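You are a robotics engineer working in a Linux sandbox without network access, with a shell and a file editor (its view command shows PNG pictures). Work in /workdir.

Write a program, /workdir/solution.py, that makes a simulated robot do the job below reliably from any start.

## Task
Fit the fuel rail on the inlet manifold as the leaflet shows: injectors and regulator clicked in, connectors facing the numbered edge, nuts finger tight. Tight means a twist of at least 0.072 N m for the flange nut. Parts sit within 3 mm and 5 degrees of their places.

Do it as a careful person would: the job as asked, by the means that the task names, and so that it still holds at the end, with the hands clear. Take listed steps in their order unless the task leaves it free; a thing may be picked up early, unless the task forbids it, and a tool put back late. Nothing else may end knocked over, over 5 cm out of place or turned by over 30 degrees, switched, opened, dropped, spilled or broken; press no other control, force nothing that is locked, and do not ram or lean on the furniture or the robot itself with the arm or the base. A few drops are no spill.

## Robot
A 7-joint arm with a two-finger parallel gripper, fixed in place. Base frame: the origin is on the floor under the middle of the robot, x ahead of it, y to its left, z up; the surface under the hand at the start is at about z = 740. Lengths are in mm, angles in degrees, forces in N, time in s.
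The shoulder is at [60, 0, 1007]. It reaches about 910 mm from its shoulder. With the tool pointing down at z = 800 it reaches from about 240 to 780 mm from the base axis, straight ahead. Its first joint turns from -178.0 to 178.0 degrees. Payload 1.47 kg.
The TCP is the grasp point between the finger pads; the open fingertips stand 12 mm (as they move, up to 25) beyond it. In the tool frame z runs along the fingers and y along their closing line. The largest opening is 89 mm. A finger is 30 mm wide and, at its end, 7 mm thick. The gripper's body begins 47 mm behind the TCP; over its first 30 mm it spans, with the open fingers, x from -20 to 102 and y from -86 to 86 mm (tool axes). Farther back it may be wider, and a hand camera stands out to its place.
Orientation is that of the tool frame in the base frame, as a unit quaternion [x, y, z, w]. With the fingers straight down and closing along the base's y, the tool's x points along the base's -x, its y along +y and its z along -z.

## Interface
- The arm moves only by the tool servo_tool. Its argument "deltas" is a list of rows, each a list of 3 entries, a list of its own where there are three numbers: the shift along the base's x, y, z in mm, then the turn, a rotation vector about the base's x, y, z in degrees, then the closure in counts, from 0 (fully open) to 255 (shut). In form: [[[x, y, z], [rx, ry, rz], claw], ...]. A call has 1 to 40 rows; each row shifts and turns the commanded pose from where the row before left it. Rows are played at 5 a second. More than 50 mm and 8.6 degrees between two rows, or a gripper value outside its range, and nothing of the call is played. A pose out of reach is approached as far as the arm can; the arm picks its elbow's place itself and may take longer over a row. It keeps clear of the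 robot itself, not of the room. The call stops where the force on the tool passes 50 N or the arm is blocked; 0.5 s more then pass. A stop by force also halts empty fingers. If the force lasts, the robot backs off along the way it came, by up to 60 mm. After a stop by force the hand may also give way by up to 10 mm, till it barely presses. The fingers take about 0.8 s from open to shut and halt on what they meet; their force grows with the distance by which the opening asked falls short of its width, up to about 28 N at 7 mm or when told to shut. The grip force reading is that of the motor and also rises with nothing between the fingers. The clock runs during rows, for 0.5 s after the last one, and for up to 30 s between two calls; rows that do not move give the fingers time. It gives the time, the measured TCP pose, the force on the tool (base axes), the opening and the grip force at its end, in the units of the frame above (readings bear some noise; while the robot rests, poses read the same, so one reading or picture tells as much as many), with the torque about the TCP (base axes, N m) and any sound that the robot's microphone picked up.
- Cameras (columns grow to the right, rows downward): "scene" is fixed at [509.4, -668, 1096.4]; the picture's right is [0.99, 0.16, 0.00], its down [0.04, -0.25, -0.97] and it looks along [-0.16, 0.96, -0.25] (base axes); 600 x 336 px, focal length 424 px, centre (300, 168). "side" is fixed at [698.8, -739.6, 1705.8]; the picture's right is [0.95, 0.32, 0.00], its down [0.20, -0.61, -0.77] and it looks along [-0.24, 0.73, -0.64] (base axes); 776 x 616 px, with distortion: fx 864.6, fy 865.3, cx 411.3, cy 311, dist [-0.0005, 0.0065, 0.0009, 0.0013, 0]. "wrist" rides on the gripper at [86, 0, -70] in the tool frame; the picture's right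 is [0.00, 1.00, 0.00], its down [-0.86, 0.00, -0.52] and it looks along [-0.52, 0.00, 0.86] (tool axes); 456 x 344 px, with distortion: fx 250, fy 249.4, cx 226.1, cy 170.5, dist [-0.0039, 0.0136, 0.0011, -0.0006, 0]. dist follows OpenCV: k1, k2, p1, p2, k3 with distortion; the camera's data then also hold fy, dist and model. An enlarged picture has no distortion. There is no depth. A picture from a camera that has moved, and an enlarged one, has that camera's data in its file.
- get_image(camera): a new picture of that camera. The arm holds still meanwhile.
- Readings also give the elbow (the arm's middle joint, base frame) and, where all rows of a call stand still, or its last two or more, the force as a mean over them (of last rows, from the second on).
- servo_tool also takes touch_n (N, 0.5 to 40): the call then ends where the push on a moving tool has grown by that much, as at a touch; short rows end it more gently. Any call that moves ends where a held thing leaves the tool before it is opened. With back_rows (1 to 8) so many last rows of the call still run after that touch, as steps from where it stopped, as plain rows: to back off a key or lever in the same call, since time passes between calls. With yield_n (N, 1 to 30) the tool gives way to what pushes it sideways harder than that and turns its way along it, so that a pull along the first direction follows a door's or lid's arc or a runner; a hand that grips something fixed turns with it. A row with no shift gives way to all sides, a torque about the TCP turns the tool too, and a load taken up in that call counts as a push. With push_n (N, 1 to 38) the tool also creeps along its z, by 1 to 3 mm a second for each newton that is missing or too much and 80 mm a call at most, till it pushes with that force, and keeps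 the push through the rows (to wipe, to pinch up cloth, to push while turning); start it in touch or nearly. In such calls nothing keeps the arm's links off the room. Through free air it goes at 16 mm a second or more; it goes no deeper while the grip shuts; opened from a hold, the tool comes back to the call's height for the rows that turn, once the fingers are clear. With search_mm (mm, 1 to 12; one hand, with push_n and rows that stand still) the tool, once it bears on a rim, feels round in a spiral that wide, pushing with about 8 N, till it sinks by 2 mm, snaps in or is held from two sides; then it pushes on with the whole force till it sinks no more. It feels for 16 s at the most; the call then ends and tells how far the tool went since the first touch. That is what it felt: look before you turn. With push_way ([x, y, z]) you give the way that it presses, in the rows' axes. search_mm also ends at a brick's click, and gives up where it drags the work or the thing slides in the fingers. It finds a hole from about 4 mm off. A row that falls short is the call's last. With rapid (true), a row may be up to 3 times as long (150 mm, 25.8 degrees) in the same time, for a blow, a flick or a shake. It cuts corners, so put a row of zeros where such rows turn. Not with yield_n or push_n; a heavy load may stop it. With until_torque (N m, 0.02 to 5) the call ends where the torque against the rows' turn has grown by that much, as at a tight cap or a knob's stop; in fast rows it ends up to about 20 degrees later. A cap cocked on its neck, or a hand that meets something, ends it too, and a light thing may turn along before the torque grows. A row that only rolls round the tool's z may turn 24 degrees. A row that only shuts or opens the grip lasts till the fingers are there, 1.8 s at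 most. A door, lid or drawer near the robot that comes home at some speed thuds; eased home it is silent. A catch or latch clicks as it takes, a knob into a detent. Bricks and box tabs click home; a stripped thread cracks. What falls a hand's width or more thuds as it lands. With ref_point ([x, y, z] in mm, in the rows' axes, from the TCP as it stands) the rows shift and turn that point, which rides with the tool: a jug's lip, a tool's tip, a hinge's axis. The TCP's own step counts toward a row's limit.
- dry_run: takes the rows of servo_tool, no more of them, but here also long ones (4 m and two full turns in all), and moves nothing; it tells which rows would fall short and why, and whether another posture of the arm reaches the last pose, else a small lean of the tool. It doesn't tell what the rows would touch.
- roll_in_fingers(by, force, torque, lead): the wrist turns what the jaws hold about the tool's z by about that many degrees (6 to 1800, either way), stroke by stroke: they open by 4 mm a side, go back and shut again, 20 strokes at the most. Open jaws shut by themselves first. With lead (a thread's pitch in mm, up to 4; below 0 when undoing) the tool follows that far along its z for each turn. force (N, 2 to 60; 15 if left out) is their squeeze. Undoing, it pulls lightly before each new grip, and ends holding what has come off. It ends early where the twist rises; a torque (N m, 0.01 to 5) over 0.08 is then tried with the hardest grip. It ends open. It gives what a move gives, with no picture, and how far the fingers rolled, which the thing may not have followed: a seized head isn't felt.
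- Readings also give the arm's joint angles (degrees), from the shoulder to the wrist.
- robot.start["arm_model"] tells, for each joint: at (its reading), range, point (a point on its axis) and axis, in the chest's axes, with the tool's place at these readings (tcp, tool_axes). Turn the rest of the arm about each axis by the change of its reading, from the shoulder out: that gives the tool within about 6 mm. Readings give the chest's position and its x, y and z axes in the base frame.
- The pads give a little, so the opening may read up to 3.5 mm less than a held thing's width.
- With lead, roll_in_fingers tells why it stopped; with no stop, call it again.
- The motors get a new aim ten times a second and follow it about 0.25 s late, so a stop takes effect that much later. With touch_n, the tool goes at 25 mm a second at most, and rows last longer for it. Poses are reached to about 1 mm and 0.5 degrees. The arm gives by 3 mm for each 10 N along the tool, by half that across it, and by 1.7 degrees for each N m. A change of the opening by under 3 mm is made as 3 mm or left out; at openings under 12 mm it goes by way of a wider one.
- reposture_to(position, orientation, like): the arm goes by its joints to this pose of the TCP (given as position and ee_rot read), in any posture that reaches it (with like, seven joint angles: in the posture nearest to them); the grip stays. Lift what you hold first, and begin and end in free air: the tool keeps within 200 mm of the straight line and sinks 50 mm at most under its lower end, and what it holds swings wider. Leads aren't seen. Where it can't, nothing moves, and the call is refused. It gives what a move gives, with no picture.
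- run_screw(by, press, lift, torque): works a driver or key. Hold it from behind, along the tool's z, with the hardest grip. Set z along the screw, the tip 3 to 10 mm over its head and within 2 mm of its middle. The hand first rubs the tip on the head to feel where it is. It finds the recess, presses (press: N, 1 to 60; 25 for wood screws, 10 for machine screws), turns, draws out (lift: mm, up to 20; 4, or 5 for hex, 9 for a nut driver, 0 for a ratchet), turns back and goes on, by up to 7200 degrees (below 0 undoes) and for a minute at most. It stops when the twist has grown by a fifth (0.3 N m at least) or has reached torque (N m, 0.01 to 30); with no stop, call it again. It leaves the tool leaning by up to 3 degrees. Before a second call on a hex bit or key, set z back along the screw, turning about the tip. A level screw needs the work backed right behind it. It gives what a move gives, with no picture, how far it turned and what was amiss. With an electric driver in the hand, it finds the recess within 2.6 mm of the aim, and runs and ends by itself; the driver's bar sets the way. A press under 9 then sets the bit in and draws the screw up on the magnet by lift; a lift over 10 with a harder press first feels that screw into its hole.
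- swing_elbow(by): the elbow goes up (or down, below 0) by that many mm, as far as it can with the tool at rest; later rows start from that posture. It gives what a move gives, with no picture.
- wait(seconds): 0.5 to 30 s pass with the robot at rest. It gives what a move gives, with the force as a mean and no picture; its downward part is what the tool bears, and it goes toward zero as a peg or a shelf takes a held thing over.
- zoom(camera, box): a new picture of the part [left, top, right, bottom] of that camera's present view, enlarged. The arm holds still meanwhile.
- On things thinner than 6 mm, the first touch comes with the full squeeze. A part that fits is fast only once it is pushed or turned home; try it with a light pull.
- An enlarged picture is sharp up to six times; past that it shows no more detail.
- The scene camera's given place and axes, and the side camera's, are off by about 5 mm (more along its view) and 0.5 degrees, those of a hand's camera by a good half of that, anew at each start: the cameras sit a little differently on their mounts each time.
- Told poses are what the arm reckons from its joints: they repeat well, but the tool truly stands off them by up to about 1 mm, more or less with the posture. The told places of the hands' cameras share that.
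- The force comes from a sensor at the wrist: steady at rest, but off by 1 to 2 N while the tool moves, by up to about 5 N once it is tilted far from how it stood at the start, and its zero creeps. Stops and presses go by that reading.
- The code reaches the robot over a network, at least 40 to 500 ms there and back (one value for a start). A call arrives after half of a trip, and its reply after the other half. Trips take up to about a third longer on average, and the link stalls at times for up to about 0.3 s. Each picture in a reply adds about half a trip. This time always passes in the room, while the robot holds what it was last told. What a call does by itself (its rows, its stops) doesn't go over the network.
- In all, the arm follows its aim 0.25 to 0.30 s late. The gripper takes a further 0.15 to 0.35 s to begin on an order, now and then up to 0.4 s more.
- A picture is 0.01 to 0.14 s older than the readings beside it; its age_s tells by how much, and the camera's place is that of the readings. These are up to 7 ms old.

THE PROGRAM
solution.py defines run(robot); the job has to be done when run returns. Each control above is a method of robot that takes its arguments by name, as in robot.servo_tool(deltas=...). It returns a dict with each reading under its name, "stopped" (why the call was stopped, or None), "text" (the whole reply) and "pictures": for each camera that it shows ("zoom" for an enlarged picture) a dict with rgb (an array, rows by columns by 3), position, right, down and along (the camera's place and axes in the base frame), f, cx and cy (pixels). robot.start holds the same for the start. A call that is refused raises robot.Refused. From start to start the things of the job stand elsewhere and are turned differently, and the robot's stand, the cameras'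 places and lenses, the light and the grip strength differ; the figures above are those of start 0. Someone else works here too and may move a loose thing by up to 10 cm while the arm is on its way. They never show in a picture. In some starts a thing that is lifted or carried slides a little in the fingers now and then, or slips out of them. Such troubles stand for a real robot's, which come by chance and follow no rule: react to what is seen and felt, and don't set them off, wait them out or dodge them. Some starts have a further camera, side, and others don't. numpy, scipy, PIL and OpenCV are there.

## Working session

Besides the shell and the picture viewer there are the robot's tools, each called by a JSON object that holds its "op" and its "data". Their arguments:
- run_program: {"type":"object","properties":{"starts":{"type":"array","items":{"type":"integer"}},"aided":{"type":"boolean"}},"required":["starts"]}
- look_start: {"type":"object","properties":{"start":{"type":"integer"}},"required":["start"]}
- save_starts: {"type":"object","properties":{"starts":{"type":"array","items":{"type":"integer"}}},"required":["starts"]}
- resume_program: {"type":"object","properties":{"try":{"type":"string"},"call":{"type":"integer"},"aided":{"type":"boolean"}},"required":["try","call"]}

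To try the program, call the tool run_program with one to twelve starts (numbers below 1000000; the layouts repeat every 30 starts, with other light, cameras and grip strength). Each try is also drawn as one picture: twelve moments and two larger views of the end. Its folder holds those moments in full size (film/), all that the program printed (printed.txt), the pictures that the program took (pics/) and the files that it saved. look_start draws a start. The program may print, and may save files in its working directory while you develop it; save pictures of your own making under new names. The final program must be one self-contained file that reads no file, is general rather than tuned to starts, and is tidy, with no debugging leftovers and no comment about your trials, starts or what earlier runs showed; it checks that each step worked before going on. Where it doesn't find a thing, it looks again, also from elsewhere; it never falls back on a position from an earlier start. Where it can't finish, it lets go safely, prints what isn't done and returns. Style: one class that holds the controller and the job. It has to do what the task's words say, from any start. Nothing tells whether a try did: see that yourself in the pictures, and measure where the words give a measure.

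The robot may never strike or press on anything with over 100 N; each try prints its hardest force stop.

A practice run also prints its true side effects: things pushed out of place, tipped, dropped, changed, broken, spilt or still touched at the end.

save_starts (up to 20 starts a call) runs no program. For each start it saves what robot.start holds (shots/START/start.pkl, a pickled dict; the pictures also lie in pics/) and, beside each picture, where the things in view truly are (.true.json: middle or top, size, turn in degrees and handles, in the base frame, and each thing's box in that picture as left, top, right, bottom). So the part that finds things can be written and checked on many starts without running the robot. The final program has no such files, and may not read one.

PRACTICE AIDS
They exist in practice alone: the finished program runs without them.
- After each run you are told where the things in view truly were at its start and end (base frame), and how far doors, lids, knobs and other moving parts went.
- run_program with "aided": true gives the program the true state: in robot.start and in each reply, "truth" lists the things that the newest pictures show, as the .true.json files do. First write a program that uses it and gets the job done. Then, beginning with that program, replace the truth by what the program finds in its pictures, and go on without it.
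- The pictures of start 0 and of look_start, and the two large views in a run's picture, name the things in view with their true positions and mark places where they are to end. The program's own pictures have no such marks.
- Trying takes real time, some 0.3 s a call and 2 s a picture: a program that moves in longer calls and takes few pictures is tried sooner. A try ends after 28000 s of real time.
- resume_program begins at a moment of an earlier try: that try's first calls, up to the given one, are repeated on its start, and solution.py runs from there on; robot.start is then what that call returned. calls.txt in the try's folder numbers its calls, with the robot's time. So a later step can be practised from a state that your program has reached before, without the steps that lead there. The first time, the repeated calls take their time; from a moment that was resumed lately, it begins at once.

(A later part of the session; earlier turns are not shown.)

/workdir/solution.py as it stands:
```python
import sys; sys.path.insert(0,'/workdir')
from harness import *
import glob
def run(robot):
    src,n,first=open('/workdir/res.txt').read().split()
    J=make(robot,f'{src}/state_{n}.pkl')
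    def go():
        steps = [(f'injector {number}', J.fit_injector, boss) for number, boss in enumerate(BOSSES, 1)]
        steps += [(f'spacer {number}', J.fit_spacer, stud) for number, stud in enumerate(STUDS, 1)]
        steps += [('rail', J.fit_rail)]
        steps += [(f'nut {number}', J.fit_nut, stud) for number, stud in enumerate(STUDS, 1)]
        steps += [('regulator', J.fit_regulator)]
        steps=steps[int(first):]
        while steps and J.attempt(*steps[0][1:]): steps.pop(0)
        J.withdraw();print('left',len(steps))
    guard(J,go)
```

```bash
cd /workdir && sed -n 880,1300p job.py
```

```text
    def search(self, kind, views, centre, half, floor=TABLE):
        """The things of a kind that the views show within a square, the likeliest first."""
        look = LOOKS[kind]
        step = float(np.clip(min(RADIUS[kind] / 10, half / 80), 1, 2.5))
        margin = int(2 * RADIUS[kind] / step) + 14
        grid = level_grid(np.array([centre[0], centre[1], floor + look.height]), half, step)
        for view in views:
            view.open = self.uncovered(view, kind)
        maps = mosaic(views, [view.open for view in views], look.colours, grid)
        maps = {colour: np.pad(values, margin) for colour, values in maps.items()}
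        main = maps[look.colours[0]]
        origin = grid[0, 0] - [margin * step, margin * step, look.height]
        poses = [turn(z=yaw) @ resting(kind, rest) for rest in look.rests for yaw in look.yaws]
        stencils = [stencil(kind, pose, step) for pose in poses]
        size = len(stencils[0][look.colours[0]]) // 2
        blur = min(RADIUS[kind] / 4, 20) / step
        seeds = cv2.GaussianBlur(main, (0, 0), blur) - cv2.blur(main, (int(10 * blur) | 1,) * 2)
        if self.bench is not None:
            on_bench = np.zeros_like(main)
            paint(on_bench, (self.bench - origin[:2]) / step, 1)
            seeds *= on_bench
        found = []
        for _ in range(look.tries):
            row, column = np.unravel_index(seeds.argmax(), seeds.shape)
            if seeds.max() < 0.15:
                break
            top, left = max(row - margin, 0), max(column - margin, 0)
            window = np.s_[top:row + margin + 1, left:column + margin + 1]
            guesses = []
            for group in np.split(np.arange(len(poses)), len(look.rests)):
                matches = [cv2.minMaxLoc(sum(cv2.matchTemplate(maps[colour][window], weights, cv2.TM_CCORR)
                                             for colour, weights in stencils[i].items())) for i in group]
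                best = np.argmax([match[1] for match in matches])
                _, score, _, (x, y) = matches[best]
                if score > 0.25:
                    item = thing(kind, shift(*origin + step * np.array([left + x + size, top + y + size, 0])) @ poses[group[best]])
                    item.match = score
                    guesses.append(fit(item, views, self.slack(kind, half), reach=np.clip(RADIUS[kind] / 8, 4, 20)))
            if guesses:
                item = max(guesses, key=lambda guess: evidence(guess, views))
                found.append(item)
                for solid, image in product(SHAPES[kind], (main, seeds)):
                    paint(image, (apply(item.pose, solid.corners) - origin)[:, :2] / step, 0)
            cv2.circle(seeds, (int(column), int(row)), int(3 * blur), 0, -1)
            if guesses and item.match > 0.6 and look.count == 1:
                break
        return sorted(found, key=lambda item: -item.match)

    @staticmethod
    def slack(kind, half):
        if kind in PINCHES and half < 300:
            return (10, 10, 3, 20, 20, 20)
        return (10, 10, 0.5, 3, 3, 20) if kind in DEPTHS else (20, 20, 0.05, 0.01, 0.01, 10)

    def outline_bench(self, views, centre):
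        """The outline of the table, as the hull of the large patches of its colour."""
        grid = level_grid(np.array([centre[0], centre[1], TABLE]), 900, 4)
        bare = mosaic(views, [view.seen for view in views], ['table'], grid)['table']
        patches = cv2.morphologyEx(np.uint8(bare > 0.5), cv2.MORPH_OPEN, np.ones((3, 3), np.uint8))
        _, labels, stats, _ = cv2.connectedComponentsWithStats(patches)
        large = np.uint8((stats[labels, cv2.CC_STAT_AREA] > 600) & (labels > 0))
        self.bench = cv2.convexHull(np.float32(grid[cv2.dilate(large, np.ones((13, 13), np.uint8)) > 0][:, :2]))[:, 0]

    def scan(self, views, centre):
        """Lists the loose things that the views show."""
        for kind in ('injector block', 'regulator block', 'rail', 'regulator', 'injector'):
            found = self.search(kind, views, centre, 750)
            for item in found:
                item.doubt = 1 if self.believable(item, views) else 40
                item.doubt += 25 * sum(norm(middle(item) - point) < 10 for point in self.mirages)
            self.things += sorted(found, key=lambda item: item.doubt)[:LOOKS[kind].count - len(self.all_of(kind, True))]
        step = 1.5
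        grid = level_grid(np.array([centre[0], centre[1], TABLE + 12]), 750, step)
        masks = [self.uncovered(view, 'nut') for view in views]
        scores, brightness = spots(mosaic(views, masks, ['grey', 'grey tint', 'light', 'table', 'wood', 'blue'], grid), step)
        on_bench = np.zeros_like(scores)
        paint(on_bench, (self.bench - grid[0, 0, :2]) / step, 1)
        scores *= on_bench
        if self.slipped_at is not None:
            scores *= 1 + 0.7 * ramp(norm((grid - self.slipped_at)[..., :2], axis=2), 160, 60) * ramp(scores, 0.6, 0.3)
        for point in self.mirages:
            scores[norm((grid - point)[..., :2], axis=2) < 10] *= 0.6
        for spare in range(-sum(2 - len(self.all_of(kind, fixed=True)) for kind in TINY), 2 + self.tries):
            peak = np.unravel_index(scores.argmax(), scores.shape)
            if scores[peak] > (0.15 if spare < 0 or self.tries > 2 else 0.3):
                item = thing('nut' if brightness[peak] > 0.25 else 'spacer', shift(*grid[peak][:2], TABLE))
                item.doubt = 1 + 60 * ramp(scores[peak], 0.65, 0.2)
                self.things.append(item)
            scores[norm(grid - grid[peak], axis=2) < 15] = 0

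    def believable(self, item, views):
        return item.match > 0.35 and item.score > 0.3 and self.in_sight(item, views)

    def look(self, point, half, attitude=None, sides=(0,), skip=None):
        """Enlarged views of a point from nearly above, if possible with the tool turned to this attitude.

        sides: for each view, the angle by which the camera stands to the side.
        """
        bearing = self.bearing(point)
        attitudes = [downward(bearing + yaw, lean) for yaw in range(-135, 136, 45) for lean in (0, 15, 30)]
        costs = [12 + norm(spin(self.tool, pose)) / 30 for pose in attitudes]
        if attitude is not None:
            attitudes.append(frame(*attitude[:3, :3].T))
            costs.append(0)
        choices = list(product(range(len(attitudes)), (10, 17, 25, 32), (135, 160, 200, 250, 320)))
        index, angle, span = (np.array(column) for column in zip(*choices))
        turned = np.array(attitudes)[index]
        spread = np.degrees(np.arctan(0.7 * half / span))
        costs = np.array(costs)[index] + span / 40 + 40 * ramp(31 - angle + spread, 32, 42)
        costs += 20 * ramp(angle + spread, 42, 52)
        stations = []
        for side in sides:
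            rays = unit(np.stack([-np.tan(np.radians(angle)), 0 * angle + np.tan(np.radians(side)), 1 + 0 * angle], 1))
            rays = (turned[:, :3, :3] @ rays[..., None])[..., 0]
            stations.append(shift(*(point - rays * span[:, None]).T) @ turned @ shift(*-CAMERA[:3, 3]))
            sightline = point - rays[:, None] * np.arange(30, 135, 15)[:, None]
            costs += 20 * ramp(self.room(sightline, 0, self.others(skip)).min(1), half / 3, 0)
            costs += (np.degrees(np.arccos(-rays[:, 2])) / 10) ** 2 / len(sides)
            costs += np.where(self.clearance(stations[-1], self.gap, self.things, True) > 12, 0, np.inf)
        for poses in stations:
            costs = self.rate(poses, self.gap, self.things, costs, most=10)
        if not np.isfinite(costs.min()):
            raise RuntimeError('no place to look from')
        views = []
        for pose in sorted((poses[costs.argmin()] for poses in stations), key=lambda p: norm(p - self.tool)):
            self.travel(pose)
            views.append(self.picture(point, half))
        return views

    def find_ring(self, point, radius, sign=1, reach=4):
        view, = self.look(point, radius + reach + 8)
        return ring(view, point, radius, reach, sign)

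    def find_manifold(self):
        """Sweeps the camera round, first toward the front, until the blue plate is in sight."""
        start = self.bearing(self.tool[:3, 3])
        self.reposture(self.lookout(np.clip(start, -80, 80)))
        self.things, views = [], []
        for swing in (0, 35, 70, -35, 105, -70, 140):
            self.travel(self.lookout(start - np.copysign(1, start) * swing))
            views.append(self.picture())
            self.table = table_colour([view.rgb for view in views])
            for view in views:
                view.maps = classify(view.rgb, self.table)
            for item in self.search('manifold', views, self.shoulder, 850):
                facing = item.pose[:3, 1] @ unit(item.pose[:3, 3] - self.shoulder)
                if item.match > 0.45 and facing > 0.4:
                    item.fixed = True
                    self.manifold, self.things = item, [item]
                    return
        raise RuntimeError('the manifold is not in sight')

    def calibrate(self):
        """Finds how the camera sits on the hand, and the manifold's place, from its bosses and studs."""
        views = []
        for x, yaws in ((-70, (0, 100, 200)), (70, (160, 60, -20))):
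            for yaw in yaws:
                self.travel(self.manifold.pose @ shift(x, -15, 215) @ downward(yaw + 10 * (self.tries % 3)))
                views.append(self.picture())
        first = self.manifold.pose

        def poses(values):
            return shift(*values[:3]) @ turn(*values[3:6]), first @ shift(*values[6:9]) @ turn(z=values[9])

        def misses(values):
            mount, manifold = poses(values)
            pairs = [(apply(inv(told @ mount) @ manifold, mark), ray) for told, mark, ray in sightings]
            return np.concatenate([(local - ray * local[2])[:2] for local, ray in pairs]
                                  + [values / [20, 20, 20, 2, 2, 2, 50, 50, 3, 20]])

        values = np.zeros(10)
        for reach, marks in ((12, [(b, BORE, 1) for b in BOSSES]),
                             (2, [(b, BORE, 1) for b in BOSSES] + [(s, 3, -1) for s in STUDS])):
            sightings = []
            for view, (mark, radius, sign) in product(views, marks):
                centre = ring(view, apply(self.manifold.pose, mark), radius, reach, sign)
                if centre is not None:
                    local = apply(inv(view.pose), centre)
                    sightings.append((view.told, mark, local / local[2]))
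            if len(sightings) < 8:
                raise RuntimeError('the bosses are not in sight')
            result = least_squares(misses, values, loss='soft_l1', f_scale=0.3)
            values = result.x
            self.mount, self.manifold.pose = poses(values)
            for view in views:
                view.pose = view.told @ self.mount
        if np.median(abs(result.fun)) > 0.6:
            raise RuntimeError('the bosses do not match the manifold')

    def survey(self):
        """Looks over the whole table and lists all that lies on it."""
        centre, back = apply(self.manifold.pose, [(0, 0, 0), (0, 160, 0)])
        ahead = self.bearing(centre)
        side = 1 if wrap(self.bearing(self.tool[:3, 3]) - ahead) < 0 else -1
        stations = [(ahead + side * angle, 580, 31) for angle in (-48, -16, 16, 48)]
        stations.insert(2, (self.bearing(back), min(norm((back - self.shoulder)[:2]), 690), 31))
        stations += [(ahead + side * angle, 390, 24) for angle in (42, 0, -42)]
        views, swing = [], (0, 0, 12, -12, 26, -26)[self.tries % 6]
        for bearing, radius, lean in stations:
            bearing = np.clip(bearing + swing, 6 - SWIVEL, SWIVEL - 6)
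            self.travel(self.polar(bearing, radius, 1060) @ downward(bearing, lean))
            views.append(self.picture())
        self.outline_bench(views, centre)
        self.things = [item for item in self.things if item.fixed and item.kind != 'leaflet']
        self.things.append(self.find_leaflet(views))
        self.scan(views, centre)

    def sight_tabs(self, rail, attitude):
        """Measures an upright rail by the holes in its tabs, and tells whether both were found."""
        if rail.pose[2, 2] < 0.98:
            return False
        views = [self.look(apply(rail.pose, tab), 60, attitude, skip=rail)[0] for tab in TABS]
        guess = fit(thing('rail', rail.pose), views, (10, 10, 0.3, 0.3, 0.3, 5))
        holes = [ring(view, apply(guess.pose, tab), 5.15, 3) for view, tab in zip(views, TABS)]
        if holes[0] is None or holes[1] is None:
            return False
        rail.pose = shift(*np.mean(holes, 0)) @ turn(z=heading(holes[1] - holes[0])) @ shift(*-np.mean(TABS, 0))
        return True

    @staticmethod
    def sight_bore(part, views, floor):
        """Measures a nut or spacer that stands on an end by its bore, and tells whether that was found."""
        for kind, (height, radius) in TINY.items():
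            mouths = [ring(view, np.array([*middle(part)[:2], floor + height]), radius, 13) for view in views]
            if all(mouth is not None for mouth in mouths) and norm(mouths[0] - mouths[1]) < 2.5:
                rims = [ring(view, mouth, 8, 1, -1) for view, mouth in zip(views, mouths)]
                flange_up = kind == 'nut' and all(rim is not None and norm(rim - mouth) < 1 for rim, mouth in zip(rims, mouths))
                part.kind, part.pose = kind, shift(*np.mean(mouths, 0)) @ (turn(x=180) if flange_up else shift(z=-height))
                return True
        return False

    def examine(self, part, attitude=None):
        """Measures a loose part closely, and tells whether it is there."""
        self.spread(FULL_GAP)
        centre = middle(part)
        if part.kind != 'rail':
            views = self.look(centre, max(RADIUS[part.kind] + 16, 32), attitude, (-15, 15), part)
        elif not self.tries and not part.moves and self.sight_tabs(part, attitude):
            return True
        else:
            views = [view for x in (-110, 90) for view in self.look(apply(part.pose, (x, 0, 22)), 120, attitude, (-15, 15), part)]
        supports = [item for item in self.things if item.kind not in PINCHES]
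        floors = [TABLE] + [z for z in (TABLE + 8, TABLE + 21)
                            if part.kind != 'rail' and self.room(np.array([[*centre[:2], z]]), 0, supports)[0] < 10]
        if part.kind in TINY and any(self.sight_bore(part, views, floor) for floor in floors):
            return True
        if part.kind in TINY:
            guesses = [on_side(kind, views, centre, floor) for kind, floor in product(TINY, floors)]
            best = max((guess for guess in guesses if guess.score > 1), key=lambda guess: guess.score, default=None)
        else:
            guesses = []
            for floor in floors:
                found = [(norm((middle(item) - centre)[:2]), item) for item in self.search(part.kind, views, centre, RADIUS[part.kind] + 25, floor)
                         if self.believable(item, views)]
                guesses += [item for away, item in sorted(found, key=lambda pair: pair[0])[:1] if away < 20 + 20 * (part.kind == 'rail')]
            best = max(guesses, key=lambda guess: evidence(guess, views), default=None)
        if best is None:
            return False
        if best.kind == 'regulator':
            reverse = thing(best.kind, best.pose @ shift(z=59.5) @ turn(x=180))
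            best = max(best, fit(reverse, views, self.slack(best.kind, 0)), key=lambda guess: evidence(guess, views))
        part.kind, part.pose = best.kind, best.pose
        if part.kind in DEPTHS:
            settle(part, views)
        elif part.kind == 'rail':
            self.sight_tabs(part, attitude)
        return True

    def standing(self, kind, pose, attitude=None):
        """The injector or regulator that stands about at this pose, measured closely, or None."""
        centre = apply(pose, MIDDLE[kind])
        self.spread(FULL_GAP)
        known = [item for item in self.things if item.kind == kind and norm(middle(item) - centre) < 25]
        self.things = [item for item in self.things if all(item is not other for other in known)]
        part = thing(kind, pose, fixed=True)
        self.things.append(part)
        views = self.look(centre, RADIUS[kind] + 16, attitude, (-15, 15), part)
        colours = LOOKS[kind].colours[:1]
        guesses = [fit(thing(kind, pose @ turn(z=yaw)), views, (5, 5, 0.05, 0.01, 0.01, 20), colours=colours)
                   for yaw in range(0, 360, 40 if kind == 'injector' else 360)]
        part.pose = max(guesses, key=lambda guess: evidence(guess, views)).pose
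        leaning = fit(thing(kind, part.pose), views, (5, 5, 2, 5, 5, 20), 4, colours=colours)
        fit(leaning, views, (5, 5, 2, 5, 5, 20), 2.5, colours=colours, sharp=True)
        fit(part, views, (5, 5, 2, 0.01, 0.01, 20), 2.5, colours=colours, sharp=True)
        if leaning.score > part.score + 0.05 and leaning.pose[2, 2] > np.cos(np.radians(10)):
            part.pose, part.score = leaning.pose, leaning.score
        if part.score > 0.7:
            part.pose[2, 3] = pose[2, 3]
            return part
        self.things = self.others(part) + [item for item in known if not item.fixed]
        return None

    # ------------------------------------------------------------ planning grips

    def grips(self, part, up, limit):
        """Ways to take a part, the best first.

        up: the direction that is to point up where it is put. limit: how far the tool may lean from that.
        """
        choices, upright = [], limit == 0
        openings = ((30, 0), (20, 3)) if part.askew else ((14, 0), (7, 5))
        for point, directions, width, cost in PINCHES[part.kind]:
            if width + openings[0][0] > FULL_GAP:
                continue
            centre = apply(part.pose, point)
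            tools, costs = [np.empty((0, 4, 4))], [[]]
            for direction in directions:
                closing = part.pose[:3, :3] @ direction
                skew = 0 if directions is AROUND else np.sort(abs(direction))[1]
                if abs(closing[2]) > (0.3 if directions is AROUND else 0.7) or (upright and skew + abs(up @ closing) > 0.02):
                    continue
                down = -up if upright else unit(closing * closing[2] - UP)
                lean, across, depth = np.array(list(product(
                    [0] if upright else (0, -4, 4, -6, 6, -9, 9, -15, 15, -22, 22, -30, 30, -42, 42, -50, 50, -58, 58),
                    [0] if upright else (0, -5, 5, -9, 9, -12, 12), (2.7, 3.5, 4.5, 6, 9, 13)))).T
                base = frame(np.cross(closing, down), closing, down, centre)
                tools.append(base @ turn(y=lean) @ shift(across, 0, depth - fingertip(width)))
                costs.append(cost + 12 * abs(closing[2]) + 14 * skew + abs(lean) / 30 + abs(across) / 10
                             + 10 * ramp(np.minimum(depth, 15 - abs(across)), 7, 2) + depth / 20)
            tools, costs = np.concatenate(tools), np.concatenate(costs)
            tilts = np.degrees(np.arccos(np.clip(-tools[:, :3, 2] @ up, -1, 1)))
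            tips = [(x, y, fingertip(width)) for x in (-14, 14) for y in (-width / 2 - 7, width / 2 + 7)]
            fine = (tilts < limit + 1) & (apply(tools, tips)[..., 2].min(1) > TABLE + (2.4 if part.kind == 'nut' else 1.8))
            tools, costs = tools[fine], (costs + 6 * ramp(tilts, 35, 60) + np.maximum(tilts - STEEPEST, 0))[fine]
            balls = hand_balls(width)
            costs[self.room(apply(tools, balls[:, :3]), balls[:, 3], [part]).min(1) < -1.9] = np.inf
            for miss in self.misses if len(tools) else ():
                alike = abs(tools[:, :3, 1] @ miss[:3, 1]) * (tools[:, :3, 2] @ miss[:3, 2])
                costs += 10 * (norm((tools - miss)[:, :3, 3], axis=1) < 25) * ramp(alike, 0.85, 1)
            for spare, extra in openings:
                rated = self.rate(tools, width + spare, self.others(part), costs + extra, 200, 'aslant')
                choices += [Record(tool=tools[i], width=width, gap=width + spare, cost=rated[i])
                            for i in np.flatnonzero(np.isfinite(rated))]
        return sorted(choices, key=lambda grip: grip.cost)

    def pair(self, part, places, costs=0.0, limit=61):
        """The best grip with which the part can also be put at one of these places, or None."""
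        best, tried, carry = None, [], places @ inv(part.pose)
        for grip in self.grips(part, carry[0, 2, :3], limit) if len(places) else ():
            if len(tried) == 30 or (best and grip.cost > best.cost - 3):
                break
            if any(norm(spin(grip.tool, other.tool)) < 7 and grip.width == other.width for other in tried):
                continue
            tried.append(grip)
            rated = grip.cost + self.rate(carry @ grip.tool, grip.gap, self.others(part), costs, 10, 'straight')
            if np.isfinite(rated.min()) and (best is None or rated.min() < best.cost):
                best = Record(part=part, grip=grip, place=places[rated.argmin()], cost=rated.min(), aside=False)
        return best

    def free_places(self, part, attitude):
        """Poses in this attitude, but for the yaw, on bare table where the part would be easy to take; and their costs."""
        side, radius, yaw = np.array(list(product(range(-66, 67, 6), range(300, 641, 40), range(0, 360, 30)))).T
        bearing = np.clip(self.bearing(self.manifold.pose[:3, 3]) + side, 15 - SWIVEL, SWIVEL - 15)
        places = self.polar(bearing, radius, TABLE) @ turn(z=yaw) @ resting(part.kind, frame(*attitude[:3, :3].T))
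        balls = part_balls(part.kind)
        points = apply(places, balls[:, :3])
        edges = unit(np.roll(self.bench, -1, 0) - self.bench)
        inward = np.column_stack([-edges[:, 1], edges[:, 0]])
        inside = (points[..., :2] @ inward.T - (self.bench * inward).sum(1)).min((1, 2)) > 75
        wide = self.room(points, balls[:, 3] + (10 if part.kind == 'rail' else 40), self.others(part)).min(1)
        costs = 20 * ramp(wide, 30, 0) + norm(points.mean(1) - middle(part), axis=1) / 100 + abs(radius - 480) / 40
        costs += 10 * ramp(abs(bearing), 65, 85) + 15 * part.moves * ramp(norm(points.mean(1) - middle(part), axis=1), 150, 50)
        if part.kind in DEPTHS:
            costs += 15 * ramp(abs(abs(wrap(heading(places[:, :3, 2]) - bearing)) - 110), 20, 50)
        best = np.argsort(np.where(inside & (wide > 0), costs, np.inf))[:min(150, (inside & (wide > 0)).sum())]
        return places[best], costs[best]

    def lowest_place(self, part, attitude, hold, gap):
        """The best free place for a part with this pose in the tool's frame, as low as the hand gets; and its cost."""
        places, costs = self.free_places(part, attitude)
        if not len(places):
            raise RuntimeError('no bare spot on the table')
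        places = shift(z=max(0, 3 - headroom(places[0] @ inv(hold), gap))) @ places
        costs = self.rate(places @ inv(hold), gap, self.others(part), costs, 10, 'straight')
        return places[costs.argmin()], costs.min()

    def plan_aside(self, part):
        """How to lay a part where it is easy to take; an injector or the regulator flat on its side, if that can be."""
        attitudes = [part.pose]
        if part.kind in DEPTHS:
            roll = -heading(-part.pose[2, :2])
            attitudes.insert(0, turn(y=90) @ turn(z=180 * round(roll / 180) if part.kind == 'injector' else roll))
        for attitude in attitudes:
            plan = self.pair(part, *self.free_places(part, attitude))
            if plan:
                plan.aside, plan.cost = True, plan.cost / 2 + 45 + 30 * part.moves
                return plan
        return None

    def plan_askew(self, part):
        """How to lay aside an injector that can only be taken askew, so that the closing fingers turn it."""
        centre, plans = middle(part), []
        for yaw in (20, -20):
            turned = thing(part.kind, shift(*centre) @ turn(z=yaw) @ shift(*-centre) @ part.pose)
            turned.askew = True
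            plan = self.plan_aside(turned)
            if plan:
                plan.part, plan.place = part, plan.place @ inv(turned.pose) @ part.pose
                plans.append(plan)
        return min(plans, key=lambda plan: plan.cost, default=None)

    def plan_righting(self, part):
        """How to turn a part that fell over back up, as far as the hand can lean, and lay it aside.

        A rail on its back is first turned onto its side.
        """
        options, top = [], Y if part.kind == 'rail' and part.pose[2, 2] < -0.5 else Z
        for grip in self.grips(part, part.pose[:3, :3] @ top, 180):
            hold = inv(grip.tool) @ part.pose
            up = hold[:3, :3] @ top
            lean = min(np.degrees(np.arccos(np.clip(-up[2], -1, 1))), 66 if part.kind == 'rail' else STEEPEST)
            attitude = turn(x=180) @ turn(*lean * unit(np.cross(Z, up))) @ frame(*hold[:3, :3].T)
            rest = resting(part.kind, attitude)
            fall = apply(rest, MIDDLE[part.kind])[2] + max(0, -headroom(shift(z=TABLE) @ rest @ inv(hold), grip.gap))
            options.append((grip.cost + (fall - 10) * (2 if part.kind == 'rail' else 0.5), grip, attitude, hold))
        for cost, grip, attitude, hold in sorted(options, key=lambda option: option[0])[:12]:
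            place, strain = self.lowest_place(part, attitude, hold, grip.gap)
            if np.isfinite(strain):
                return Record(part=part, grip=grip, place=place, cost=45 + (cost + strain) / 4, aside=True)
        return None
```

```bash
cd /workdir && sed -n 1300,1725p job.py
```

```text
    def plan(self, part, places):
        """How to bring a part to one of the places: at once, or by first laying it aside."""
        plan = self.pair(part, places, limit=61 if part.kind in DEPTHS else 0)
        if plan and plan.cost < 45:
            return plan
        fallen = part.kind not in DEPTHS and part.pose[2, 2] < 0.9
        detour = (fallen and self.plan_righting(part)) or self.plan_aside(part)
        if not plan and not detour and part.kind == 'injector':
            return self.plan_askew(part)
        return min(filter(None, (plan, detour)), key=lambda p: p.cost, default=None)

    def plan_here(self, part, places):
        """How to take a part that stands in a hole or on a stud from above, for one of the places."""
        plan = self.pair(part, places, limit=0) or (self.pair(part, places, limit=31) if part.kind in DEPTHS else None)
        if plan is None:
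            raise RuntimeError(f'the {part.kind} cannot be taken where it stands')
        return plan

    # ------------------------------------------------------------ handling

    def reach(self, part, grip):
        """Brings the open fingers around a part, and returns the shift that leads back out."""
        out = self.way_out(grip.tool[None], grip.gap, self.others(part), True)[0][0]
        self.spread(grip.gap)
        self.travel(shift(*out) @ grip.tool)
        stopped = self.follow([shift(*22 * unit(out)) @ grip.tool], step=10, touch_n=5)
        if not stopped or norm((grip.tool - self.tool)[:3, 3]) < 25:
            self.follow([grip.tool], step=3, touch_n=4)
        if norm((grip.tool - self.tool)[:3, 3]) > 2.5:
            self.back_out(grip, out, 'the fingers met something beside the part')
        return out

    def back_out(self, grip, out, why):
        self.misses.append(grip.tool)
        self.set_gap(grip.gap)
        self.follow([shift(*out) @ grip.tool], step=10)
        raise RuntimeError(why)

    def take(self, part, grip):
        """Grips a part, and returns the shift that leads back out."""
        out = self.reach(part, grip)
        self.set_gap(0)
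        if abs(self.gap - grip.width) > 3:
            self.back_out(grip, out, f'the fingers missed the {part.kind}')
        offset = apply(inv(grip.tool), self.tool[:3, 3]) * [1, 0, 1]
        self.held = Record(kind=part.kind, grip=shift(*-offset) @ inv(grip.tool) @ part.pose, home=part.pose,
                           width=self.gap, opening=grip.gap, firm=True)
        self.things = self.others(part)
        return out

    def tool_for(self, place):
        return place @ inv(self.held.grip)

    def release(self, fixed=False):
        """Lets go and leaves upward; if one finger lies under the part, first back along the fingers."""
        held, self.held = self.held, None
        item = thing(held.kind, self.tool @ held.grip, fixed)
        self.things.append(item)
        if abs(self.tool[2, 1]) > 0.75:
            self.set_gap(held.width + 7)
            self.move_by(-45 * self.tool[:3, 2])
        else:
            self.set_gap(held.opening)
        self.rise(45)
        return item

    def put_down(self, place):
        goal = self.tool_for(place)
        self.travel(shift(z=45) @ goal)
        self.follow([shift(z=-np.clip(headroom(goal, self.gap), 2, 15)) @ goal], step=2.5, touch_n=3)
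        return self.release()

    def insert(self, place, depth):
        """Lowers the held part by depth into or onto its place, and feels round where it meets the rim."""
        goal = self.tool_for(place)
        self.travel(shift(z=depth + 14) @ goal)
        self.clicked = False
        if not self.follow([shift(z=-6) @ goal], step=2.5, touch_n=3):
            raise RuntimeError(f'the {self.held.kind} passed by its place')
        caught = max(3, depth - 8)
        for feel in ({'yield_n': 1.5}, {'search_mm': 5}, {'yield_n': 1.5}, None):
            off = (self.tool - goal)[:3, 3]
            if off[2] > depth + 3 or norm(off[:2]) > 4:
                break
            if off[2] < (3 if feel else caught):
                return
            if off[2] < caught and 'search_mm' in feel:
                self.play(jiggle() + STILL * 4, push_n=9, push_way=[0, 0, -1])
            elif feel:
                self.play(STILL * 14, push_n=6, push_way=[0, 0, -1], **feel)
        raise RuntimeError(f'the {self.held.kind} did not go into its place')

    def choose(self, kind, places):
        """Finds a part, measures it closely and plans how to bring it to one of the places."""
        for _ in range(8):
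            plans = filter(None, [self.plan(part, places) for part in self.all_of(kind)])
            plan = min(plans, key=lambda p: p.cost + 2 * p.part.doubt, default=None)
            unsure = [item for item in self.things if item.doubt and (item.kind == kind or {item.kind, kind} == set(TINY))]
            if plan is None and not unsure:
                break
            part = plan.part if plan else min(unsure, key=lambda item: item.doubt)
            self.mirages.append(middle(part))
            if self.examine(part, plan.grip.tool if plan and not plan.aside and self.tries % 3 < 2 else None):
                self.mirages.pop()
                part.doubt = 0
                plan = self.plan(part, places) if part.kind == kind else None
                if plan:
                    return plan
            else:
                self.things = self.others(part)
                if part.doubt < 10:
                    raise RuntimeError(f'the {part.kind} is not where it was seen')
        raise RuntimeError(f'no {kind} can be taken')

    def pick_up(self, plan):
        """Picks up a part, and lays it aside if that is the plan."""
        out = self.take(plan.part, plan.grip)
        self.move_by(out)
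        if plan.aside:
            self.put_down(plan.place).moves = plan.part.moves + 1

    def fetch(self, kind, places):
        """Picks up a part in a grip that serves for one of the places, and returns that place."""
        for _ in range(4):
            plan = self.choose(kind, places)
            self.pick_up(plan)
            if not plan.aside:
                return plan.place
        raise RuntimeError(f'the {kind} does not come to lie where it can be taken')

    def clear_block(self, block):
        """Lays aside the injectors that lie on the block."""
        for part in self.all_of('injector'):
            if self.room(middle(part)[None], 0, [block])[0] < 25 and self.examine(part):
                plan = apply(part.pose, CORNERS[part.kind])[:, 2].min() > TABLE + 10 and self.plan_aside(part)
                if plan:
                    self.pick_up(plan)

    def clear_front(self):
        """Lays aside the nuts and the regulator where the fitted rail would be in the hand's way."""
        for part in self.all_of('nut') + self.all_of('spacer') + self.all_of('regulator'):
            near = self.room(middle(part)[None], RADIUS[part.kind], [self.manifold])[0] < 28
            if near and part.doubt < 20 and self.examine(part):
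                self.things.append(thing('rail', self.on_manifold(RAIL_SEAT), fixed=True))
                easy = any(grip.cost < 28 for grip in self.grips(part, UP, 61))
                self.things.pop()
                plan = not easy and self.plan_aside(part)
                if plan:
                    self.pick_up(plan)

    def block_places(self, block, seat):
        """The poses of an injector in the block's free holes from which it can be taken from above, and one that stands there."""
        view, = self.look(middle(block) + 11 * UP, RADIUS[block.kind] * 0.8, skip=block)
        guesses = apply(block.pose, HOLES)
        holes = [ring(view, guess, BORE, 12) for guess in guesses]
        free = np.array([hole is not None for hole in holes])
        if free.sum() < 2:
            raise RuntimeError('the holes of the injector block are not in sight')
        mouths = np.array([hole for hole in holes if hole is not None])
        self.things = [item for item in self.things if not (item.fixed and item.kind == 'injector' and item.pose[2, 3] < TABLE + 20)]
        tips = guesses[~free] + (mouths - guesses[free]).mean(0) - DEPTHS['injector'] * UP
        parts = [self.standing('injector', shift(*tip)) for tip in tips]
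        if self.tries:
            self.clear_block(block)
        places = np.concatenate([shift(*mouth - DEPTHS['injector'] * UP) @ turn(z=np.arange(0, 360, 15)) for mouth in mouths])
        farther = shift(*20 * unit((places[:, :3, 3] - self.shoulder) * [1, 1, 0]).T) @ places
        usable = np.zeros(len(places), bool)
        for hold in shift(z=50) @ downward(np.array([90, -90])):
            strain = self.solve(farther @ hold)[1] + self.solve(seat[None] @ hold)[1]
            usable |= np.isfinite(self.rate(places @ hold, 35, self.things, strain, len(places), 'straight'))
        return places[usable], next(filter(None, parts), None)

    def stand_up(self, kind, seats):
        """Stands a part in its seat, however turned, or an injector in the block if that serves. Returns its pose."""
        places = seats[0] @ turn(z=np.arange(-120, 121, 15)) if kind == 'injector' else seats
        for block in self.all_of('injector block') if kind == 'injector' and self.tries % 6 != 5 else ():
            holes, part = self.block_places(block, seats[0])
            if part:
                return part.pose
            places = holes if len(holes) else places
        place = self.fetch(kind, places)
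        self.insert(place, DEPTHS[kind])
        part = self.release(fixed=True)
        part.pose = shift(*place[:3, 3]) @ turn(z=heading(part.pose[:3, 0]))
        return part.pose

    def press(self, force):
        """Pushes straight down and eases off."""
        self.play(STILL * 20, push_n=force, push_way=[0, 0, -1], yield_n=4)
        self.lower(-12, 5)

    def click_in(self):
        """Presses the held part home and lets go. It is fast if it clicked or resists a light pull."""
        if not self.clicked:
            self.press(21)
        resists = self.lower(-4, 6)
        if not resists:
            self.lower(10, 3)
        self.release(fixed=True)
        return self.clicked or resists

    def thumb_in(self, part):
        """Presses on a part's top with the shut fingers, harder than a grip can, and tells whether it clicked."""
        top = apply(part.pose, (0, 0, CORNERS[part.kind][:, 2].max()))
        poses = shift(*top + fingertip(0) * UP) @ downward(np.arange(0, 360, 15))
        self.spread(0)
        thumb = poses[self.rate(poses, 0, self.others(part)).argmin()]
        self.travel(shift(z=20) @ thumb)
        self.follow([shift(z=-12) @ thumb], step=2, touch_n=3)
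        self.press(32)
        self.rise(30)
        return self.clicked

    # ------------------------------------------------------------ the job

    def on_manifold(self, point, yaws=0.0):
        return self.manifold.pose @ shift(*point) @ turn(z=yaws)

    def plug_in(self, kind, mouth, yaws):
        """Clicks an injector or the regulator into the hole with this mouth, turned to one of the yaws."""
        hole, fast, pressed = self.find_ring(mouth, BORE), False, False
        seats = shift(*(mouth if hole is None else hole) - DEPTHS[kind] * UP) @ turn(z=yaws)
        pose = seats[0]
        if hole is not None or not self.standing(kind, pose):
            self.replace(kind, apply(pose, MIDDLE[kind]), None)
            pose = self.stand_up(kind, seats)
        for _ in range(6):
            part = self.standing(kind, pose, self.tool if fast else None)
            if part is None:
                raise RuntimeError(f'the {kind} does not stand where it was put')
            seated = norm((part.pose - seats[0])[:3, 3]) < 10
            error = wrap(yaws[0] - heading(part.pose[:3, 0])) if len(yaws) == 1 else 0.0
            if pressed and abs(error) < 3.2:
                if fast:
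                    return
                fast = pressed = self.thumb_in(part)
                continue
            plan = self.plan_here(part, seats)
            self.take(part, plan.grip)
            if seated and not pressed and abs(error) < 10:
                self.clicked = False
                pose = shift(*part.pose[:3, 3]) @ turn(z=heading(part.pose[:3, 0]) + error)
                self.follow([self.tool_for(pose)], until_torque=0.4)
            else:
                self.rise(35)
                self.insert(plan.place, DEPTHS[kind])
                pose = plan.place
            fast, pressed = self.click_in(), True
        raise RuntimeError(f'the {kind} is not clicked in straight')

    def fit_injector(self, boss):
        self.plug_in('injector', apply(self.manifold.pose, boss), [heading(self.manifold.pose[:3, 0])])

    def stud_top(self, stud):
        top = self.find_ring(apply(self.manifold.pose, stud), 3, -1, 3)
        if top is None:
            raise RuntimeError('a stud is not in sight')
        return top

    def replace(self, kind, point, item):
        """Puts the item, if there is one, in the list instead of the things of its kind at this point."""
        self.things = [other for other in self.things if other.kind != kind or norm(middle(other) - point) > 25]
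        self.things += [item] if item else []
        return item

    def spacer_on(self, stud):
        """The spacer on a stud, known by the mouth of its bore, or None."""
        mouth = apply(self.manifold.pose, (*stud[:2], SPACER_TOP))
        self.spread(FULL_GAP)
        found = any(ring(view, mouth, TINY['spacer'][1], 2) is not None for view in self.look(mouth, 25, sides=(-15, 15)))
        return self.replace('spacer', mouth, thing('spacer', shift(*mouth - 20 * UP), fixed=True) if found else None)

    def fit_spacer(self, stud):
        if not self.spacer_on(stud):
            length = stud[2] - POST_TOP
            self.insert(self.fetch('spacer', shift(*self.stud_top(stud) - length * UP) @ ANY_YAW), length)
            self.release(fixed=True)
            if not self.spacer_on(stud):
                raise RuntimeError('the spacer is not on its stud')

    def rail_on(self, seat):
        """The rail on the manifold, measured closely at its tabs, or None."""
        self.spread(FULL_GAP)
        rail, views = thing('rail', shift(z=8) @ seat, fixed=True), []
        self.replace('rail', middle(rail), rail)
        for tab in TABS:
            views += self.look(apply(seat, tab * [1, 0.5, 1]), 50, sides=(-15, 15), skip=rail)
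        fit(rail, views, (10, 10, 20, 20, 10, 10), reach=10)
        self.things = self.others(rail)
        return self.replace('rail', middle(rail), rail if rail.score > 0.45 else None)

    def fit_rail(self):
        seat = self.on_manifold(RAIL_SEAT)
        rail = self.rail_on(seat) if self.tries else None
        for _ in range(3):
            if rail:
                off = apply(rail.pose, TABS) - apply(seat, TABS)
                if abs(off[:, :2]).max() < 2.5 and off[:, 2].max() < 2.5:
                    return
                self.take(rail, self.plan_here(rail, seat[None]).grip)
                self.rise(35)
            else:
                if self.tries < 4:
                    self.clear_front()
                self.fetch('rail', seat[None])
            self.insert(seat, STUDS[0][2] - SPACER_TOP)
            self.press(15)
            self.release(fixed=True)
            rail = self.rail_on(seat)
            if rail is None:
                break
        raise RuntimeError('the rail does not sit on the spacers')

    def nut_on(self, stud):
        """The nut on a stud, measured closely, or None if the red tab shows round the stud."""
        point = apply(self.manifold.pose, (*stud[:2], TAB_TOP + PILOT / 2))
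        self.spread(FULL_GAP)
        views = self.look(point + 5 * UP, 25, sides=(-15, 15))
        bare = np.mean([sample(view.maps['red'], view, point + 7.2 * AROUND) for view in views])
        nut = fit(thing('nut', shift(*point), fixed=True), views, (2, 2, 8, 0.01, 0.01, 0.01), 4, colours=['grey'])
        return self.replace('nut', point, nut if bare < 0.4 else None)

    def run_down(self, nut, travel):
        """Rolls a nut down its thread by at most this travel, and tells whether it came finger tight."""
        grip = self.plan_here(nut, nut.pose[None]).grip
        self.reach(nut, grip)
        left, stopped = 360 * travel / PITCH, None
        while left > 0 and not stopped:
            stopped = self.note(self.robot.roll_in_fingers(by=min(1800, left + 10), force=15, torque=TWIST, lead=PITCH))
            left -= max(self.reply['fingers rolled'], 100)
        self.set_gap(0)
        tight = self.play([(0 * UP, -1.5 * UP)] * 14 + STILL, until_torque=TWIST)
        tight = 'torque' in str(tight) and self.gap > 11
        self.set_gap(grip.gap)
        self.rise(40)
        return tight

    def fit_nut(self, stud):
        nut = self.nut_on(stud)
        if not nut:
            self.insert(self.fetch('nut', shift(*self.stud_top(stud) - PILOT * UP) @ ANY_YAW), PILOT)
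            self.release(fixed=True)
            nut = self.nut_on(stud)
        tight = False
        for _ in range(4):
            if not nut:
                break
            height = (inv(self.manifold.pose) @ nut.pose)[2, 3] - TAB_TOP
            if tight and height < 3:
                return
            tight = self.run_down(nut, np.clip(height + 1.5, 1.5, 9.5))
            nut = self.nut_on(stud)
        raise RuntimeError('the nut is not tight on its stud')

    def fit_regulator(self):
        rail, = self.all_of('rail', fixed=True)
        self.plug_in('regulator', apply(rail.pose, SOCKET), np.arange(0, 360, 15))

    def let_go(self):
        """Lays what the hand holds on the bare table, and brings the hand clear."""
        if self.held:
            self.held.firm = False
        self.play(STILL * 4)
        if self.held and self.gap > 3:
            self.rise(30)
            attitude = self.held.home
            if self.held.kind in DEPTHS and attitude[2, 2] > 0.9:
                attitude = turn(*50 * (attitude @ inv(self.held.grip))[:3, 1]) @ attitude
            part = thing(self.held.kind, self.tool @ self.held.grip)
            self.put_down(self.lowest_place(part, attitude, self.held.grip, self.held.opening)[0])
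        else:
            self.held = None
            self.set_gap(self.gap + 10)
            self.rise(40 if self.tool[2, 3] < 1000 else 0)
        self.spread(FULL_GAP)

    def take_stock(self):
        """Frees the hand and finds where everything is."""
        if self.bench is None:
            self.find_manifold()
            self.calibrate()
        else:
            self.let_go()
        self.survey()

    def attempt(self, step, *arguments):
        """Runs a step, and takes stock anew whenever it goes wrong. Tells whether it worked in the end."""
        for self.tries in range(12):
            try:
                if self.tries or self.bench is None:
                    self.take_stock()
                step(*arguments)
                self.slipped_at = None
                return True
            except self.troubles as trouble:
                print(f'Trying again: {trouble}.')
        return False

    def withdraw(self):
        """Leaves the hand empty and high over the table."""
        for _ in range(3):
            try:
                self.let_go()
                self.travel(self.lookout(self.bearing(self.tool[:3, 3])))
                return
            except self.troubles as trouble:
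                print(f'The hand is not clear yet: {trouble}.')

    def run(self):
        steps = [(f'injector {number}', self.fit_injector, boss) for number, boss in enumerate(BOSSES, 1)]
        steps += [(f'spacer {number}', self.fit_spacer, stud) for number, stud in enumerate(STUDS, 1)]
        steps += [('rail', self.fit_rail)]
        steps += [(f'nut {number}', self.fit_nut, stud) for number, stud in enumerate(STUDS, 1)]
        steps += [('regulator', self.fit_regulator)]
        while steps and self.attempt(*steps[0][1:]):
            steps.pop(0)
        self.withdraw()
        print('Not fitted: ' + ', '.join(name for name, *_ in steps) + '.' if steps else 'All parts are fitted.')


def run(robot):
    FuelRailJob(robot).run()
```

```bash
cd /workdir && cp job.py job_v8.py && cp job.py solution.py && python3 -c "import ast,sys; ast.parse(open('solution.py').read()); print('ok')"
```

```text
ok
```

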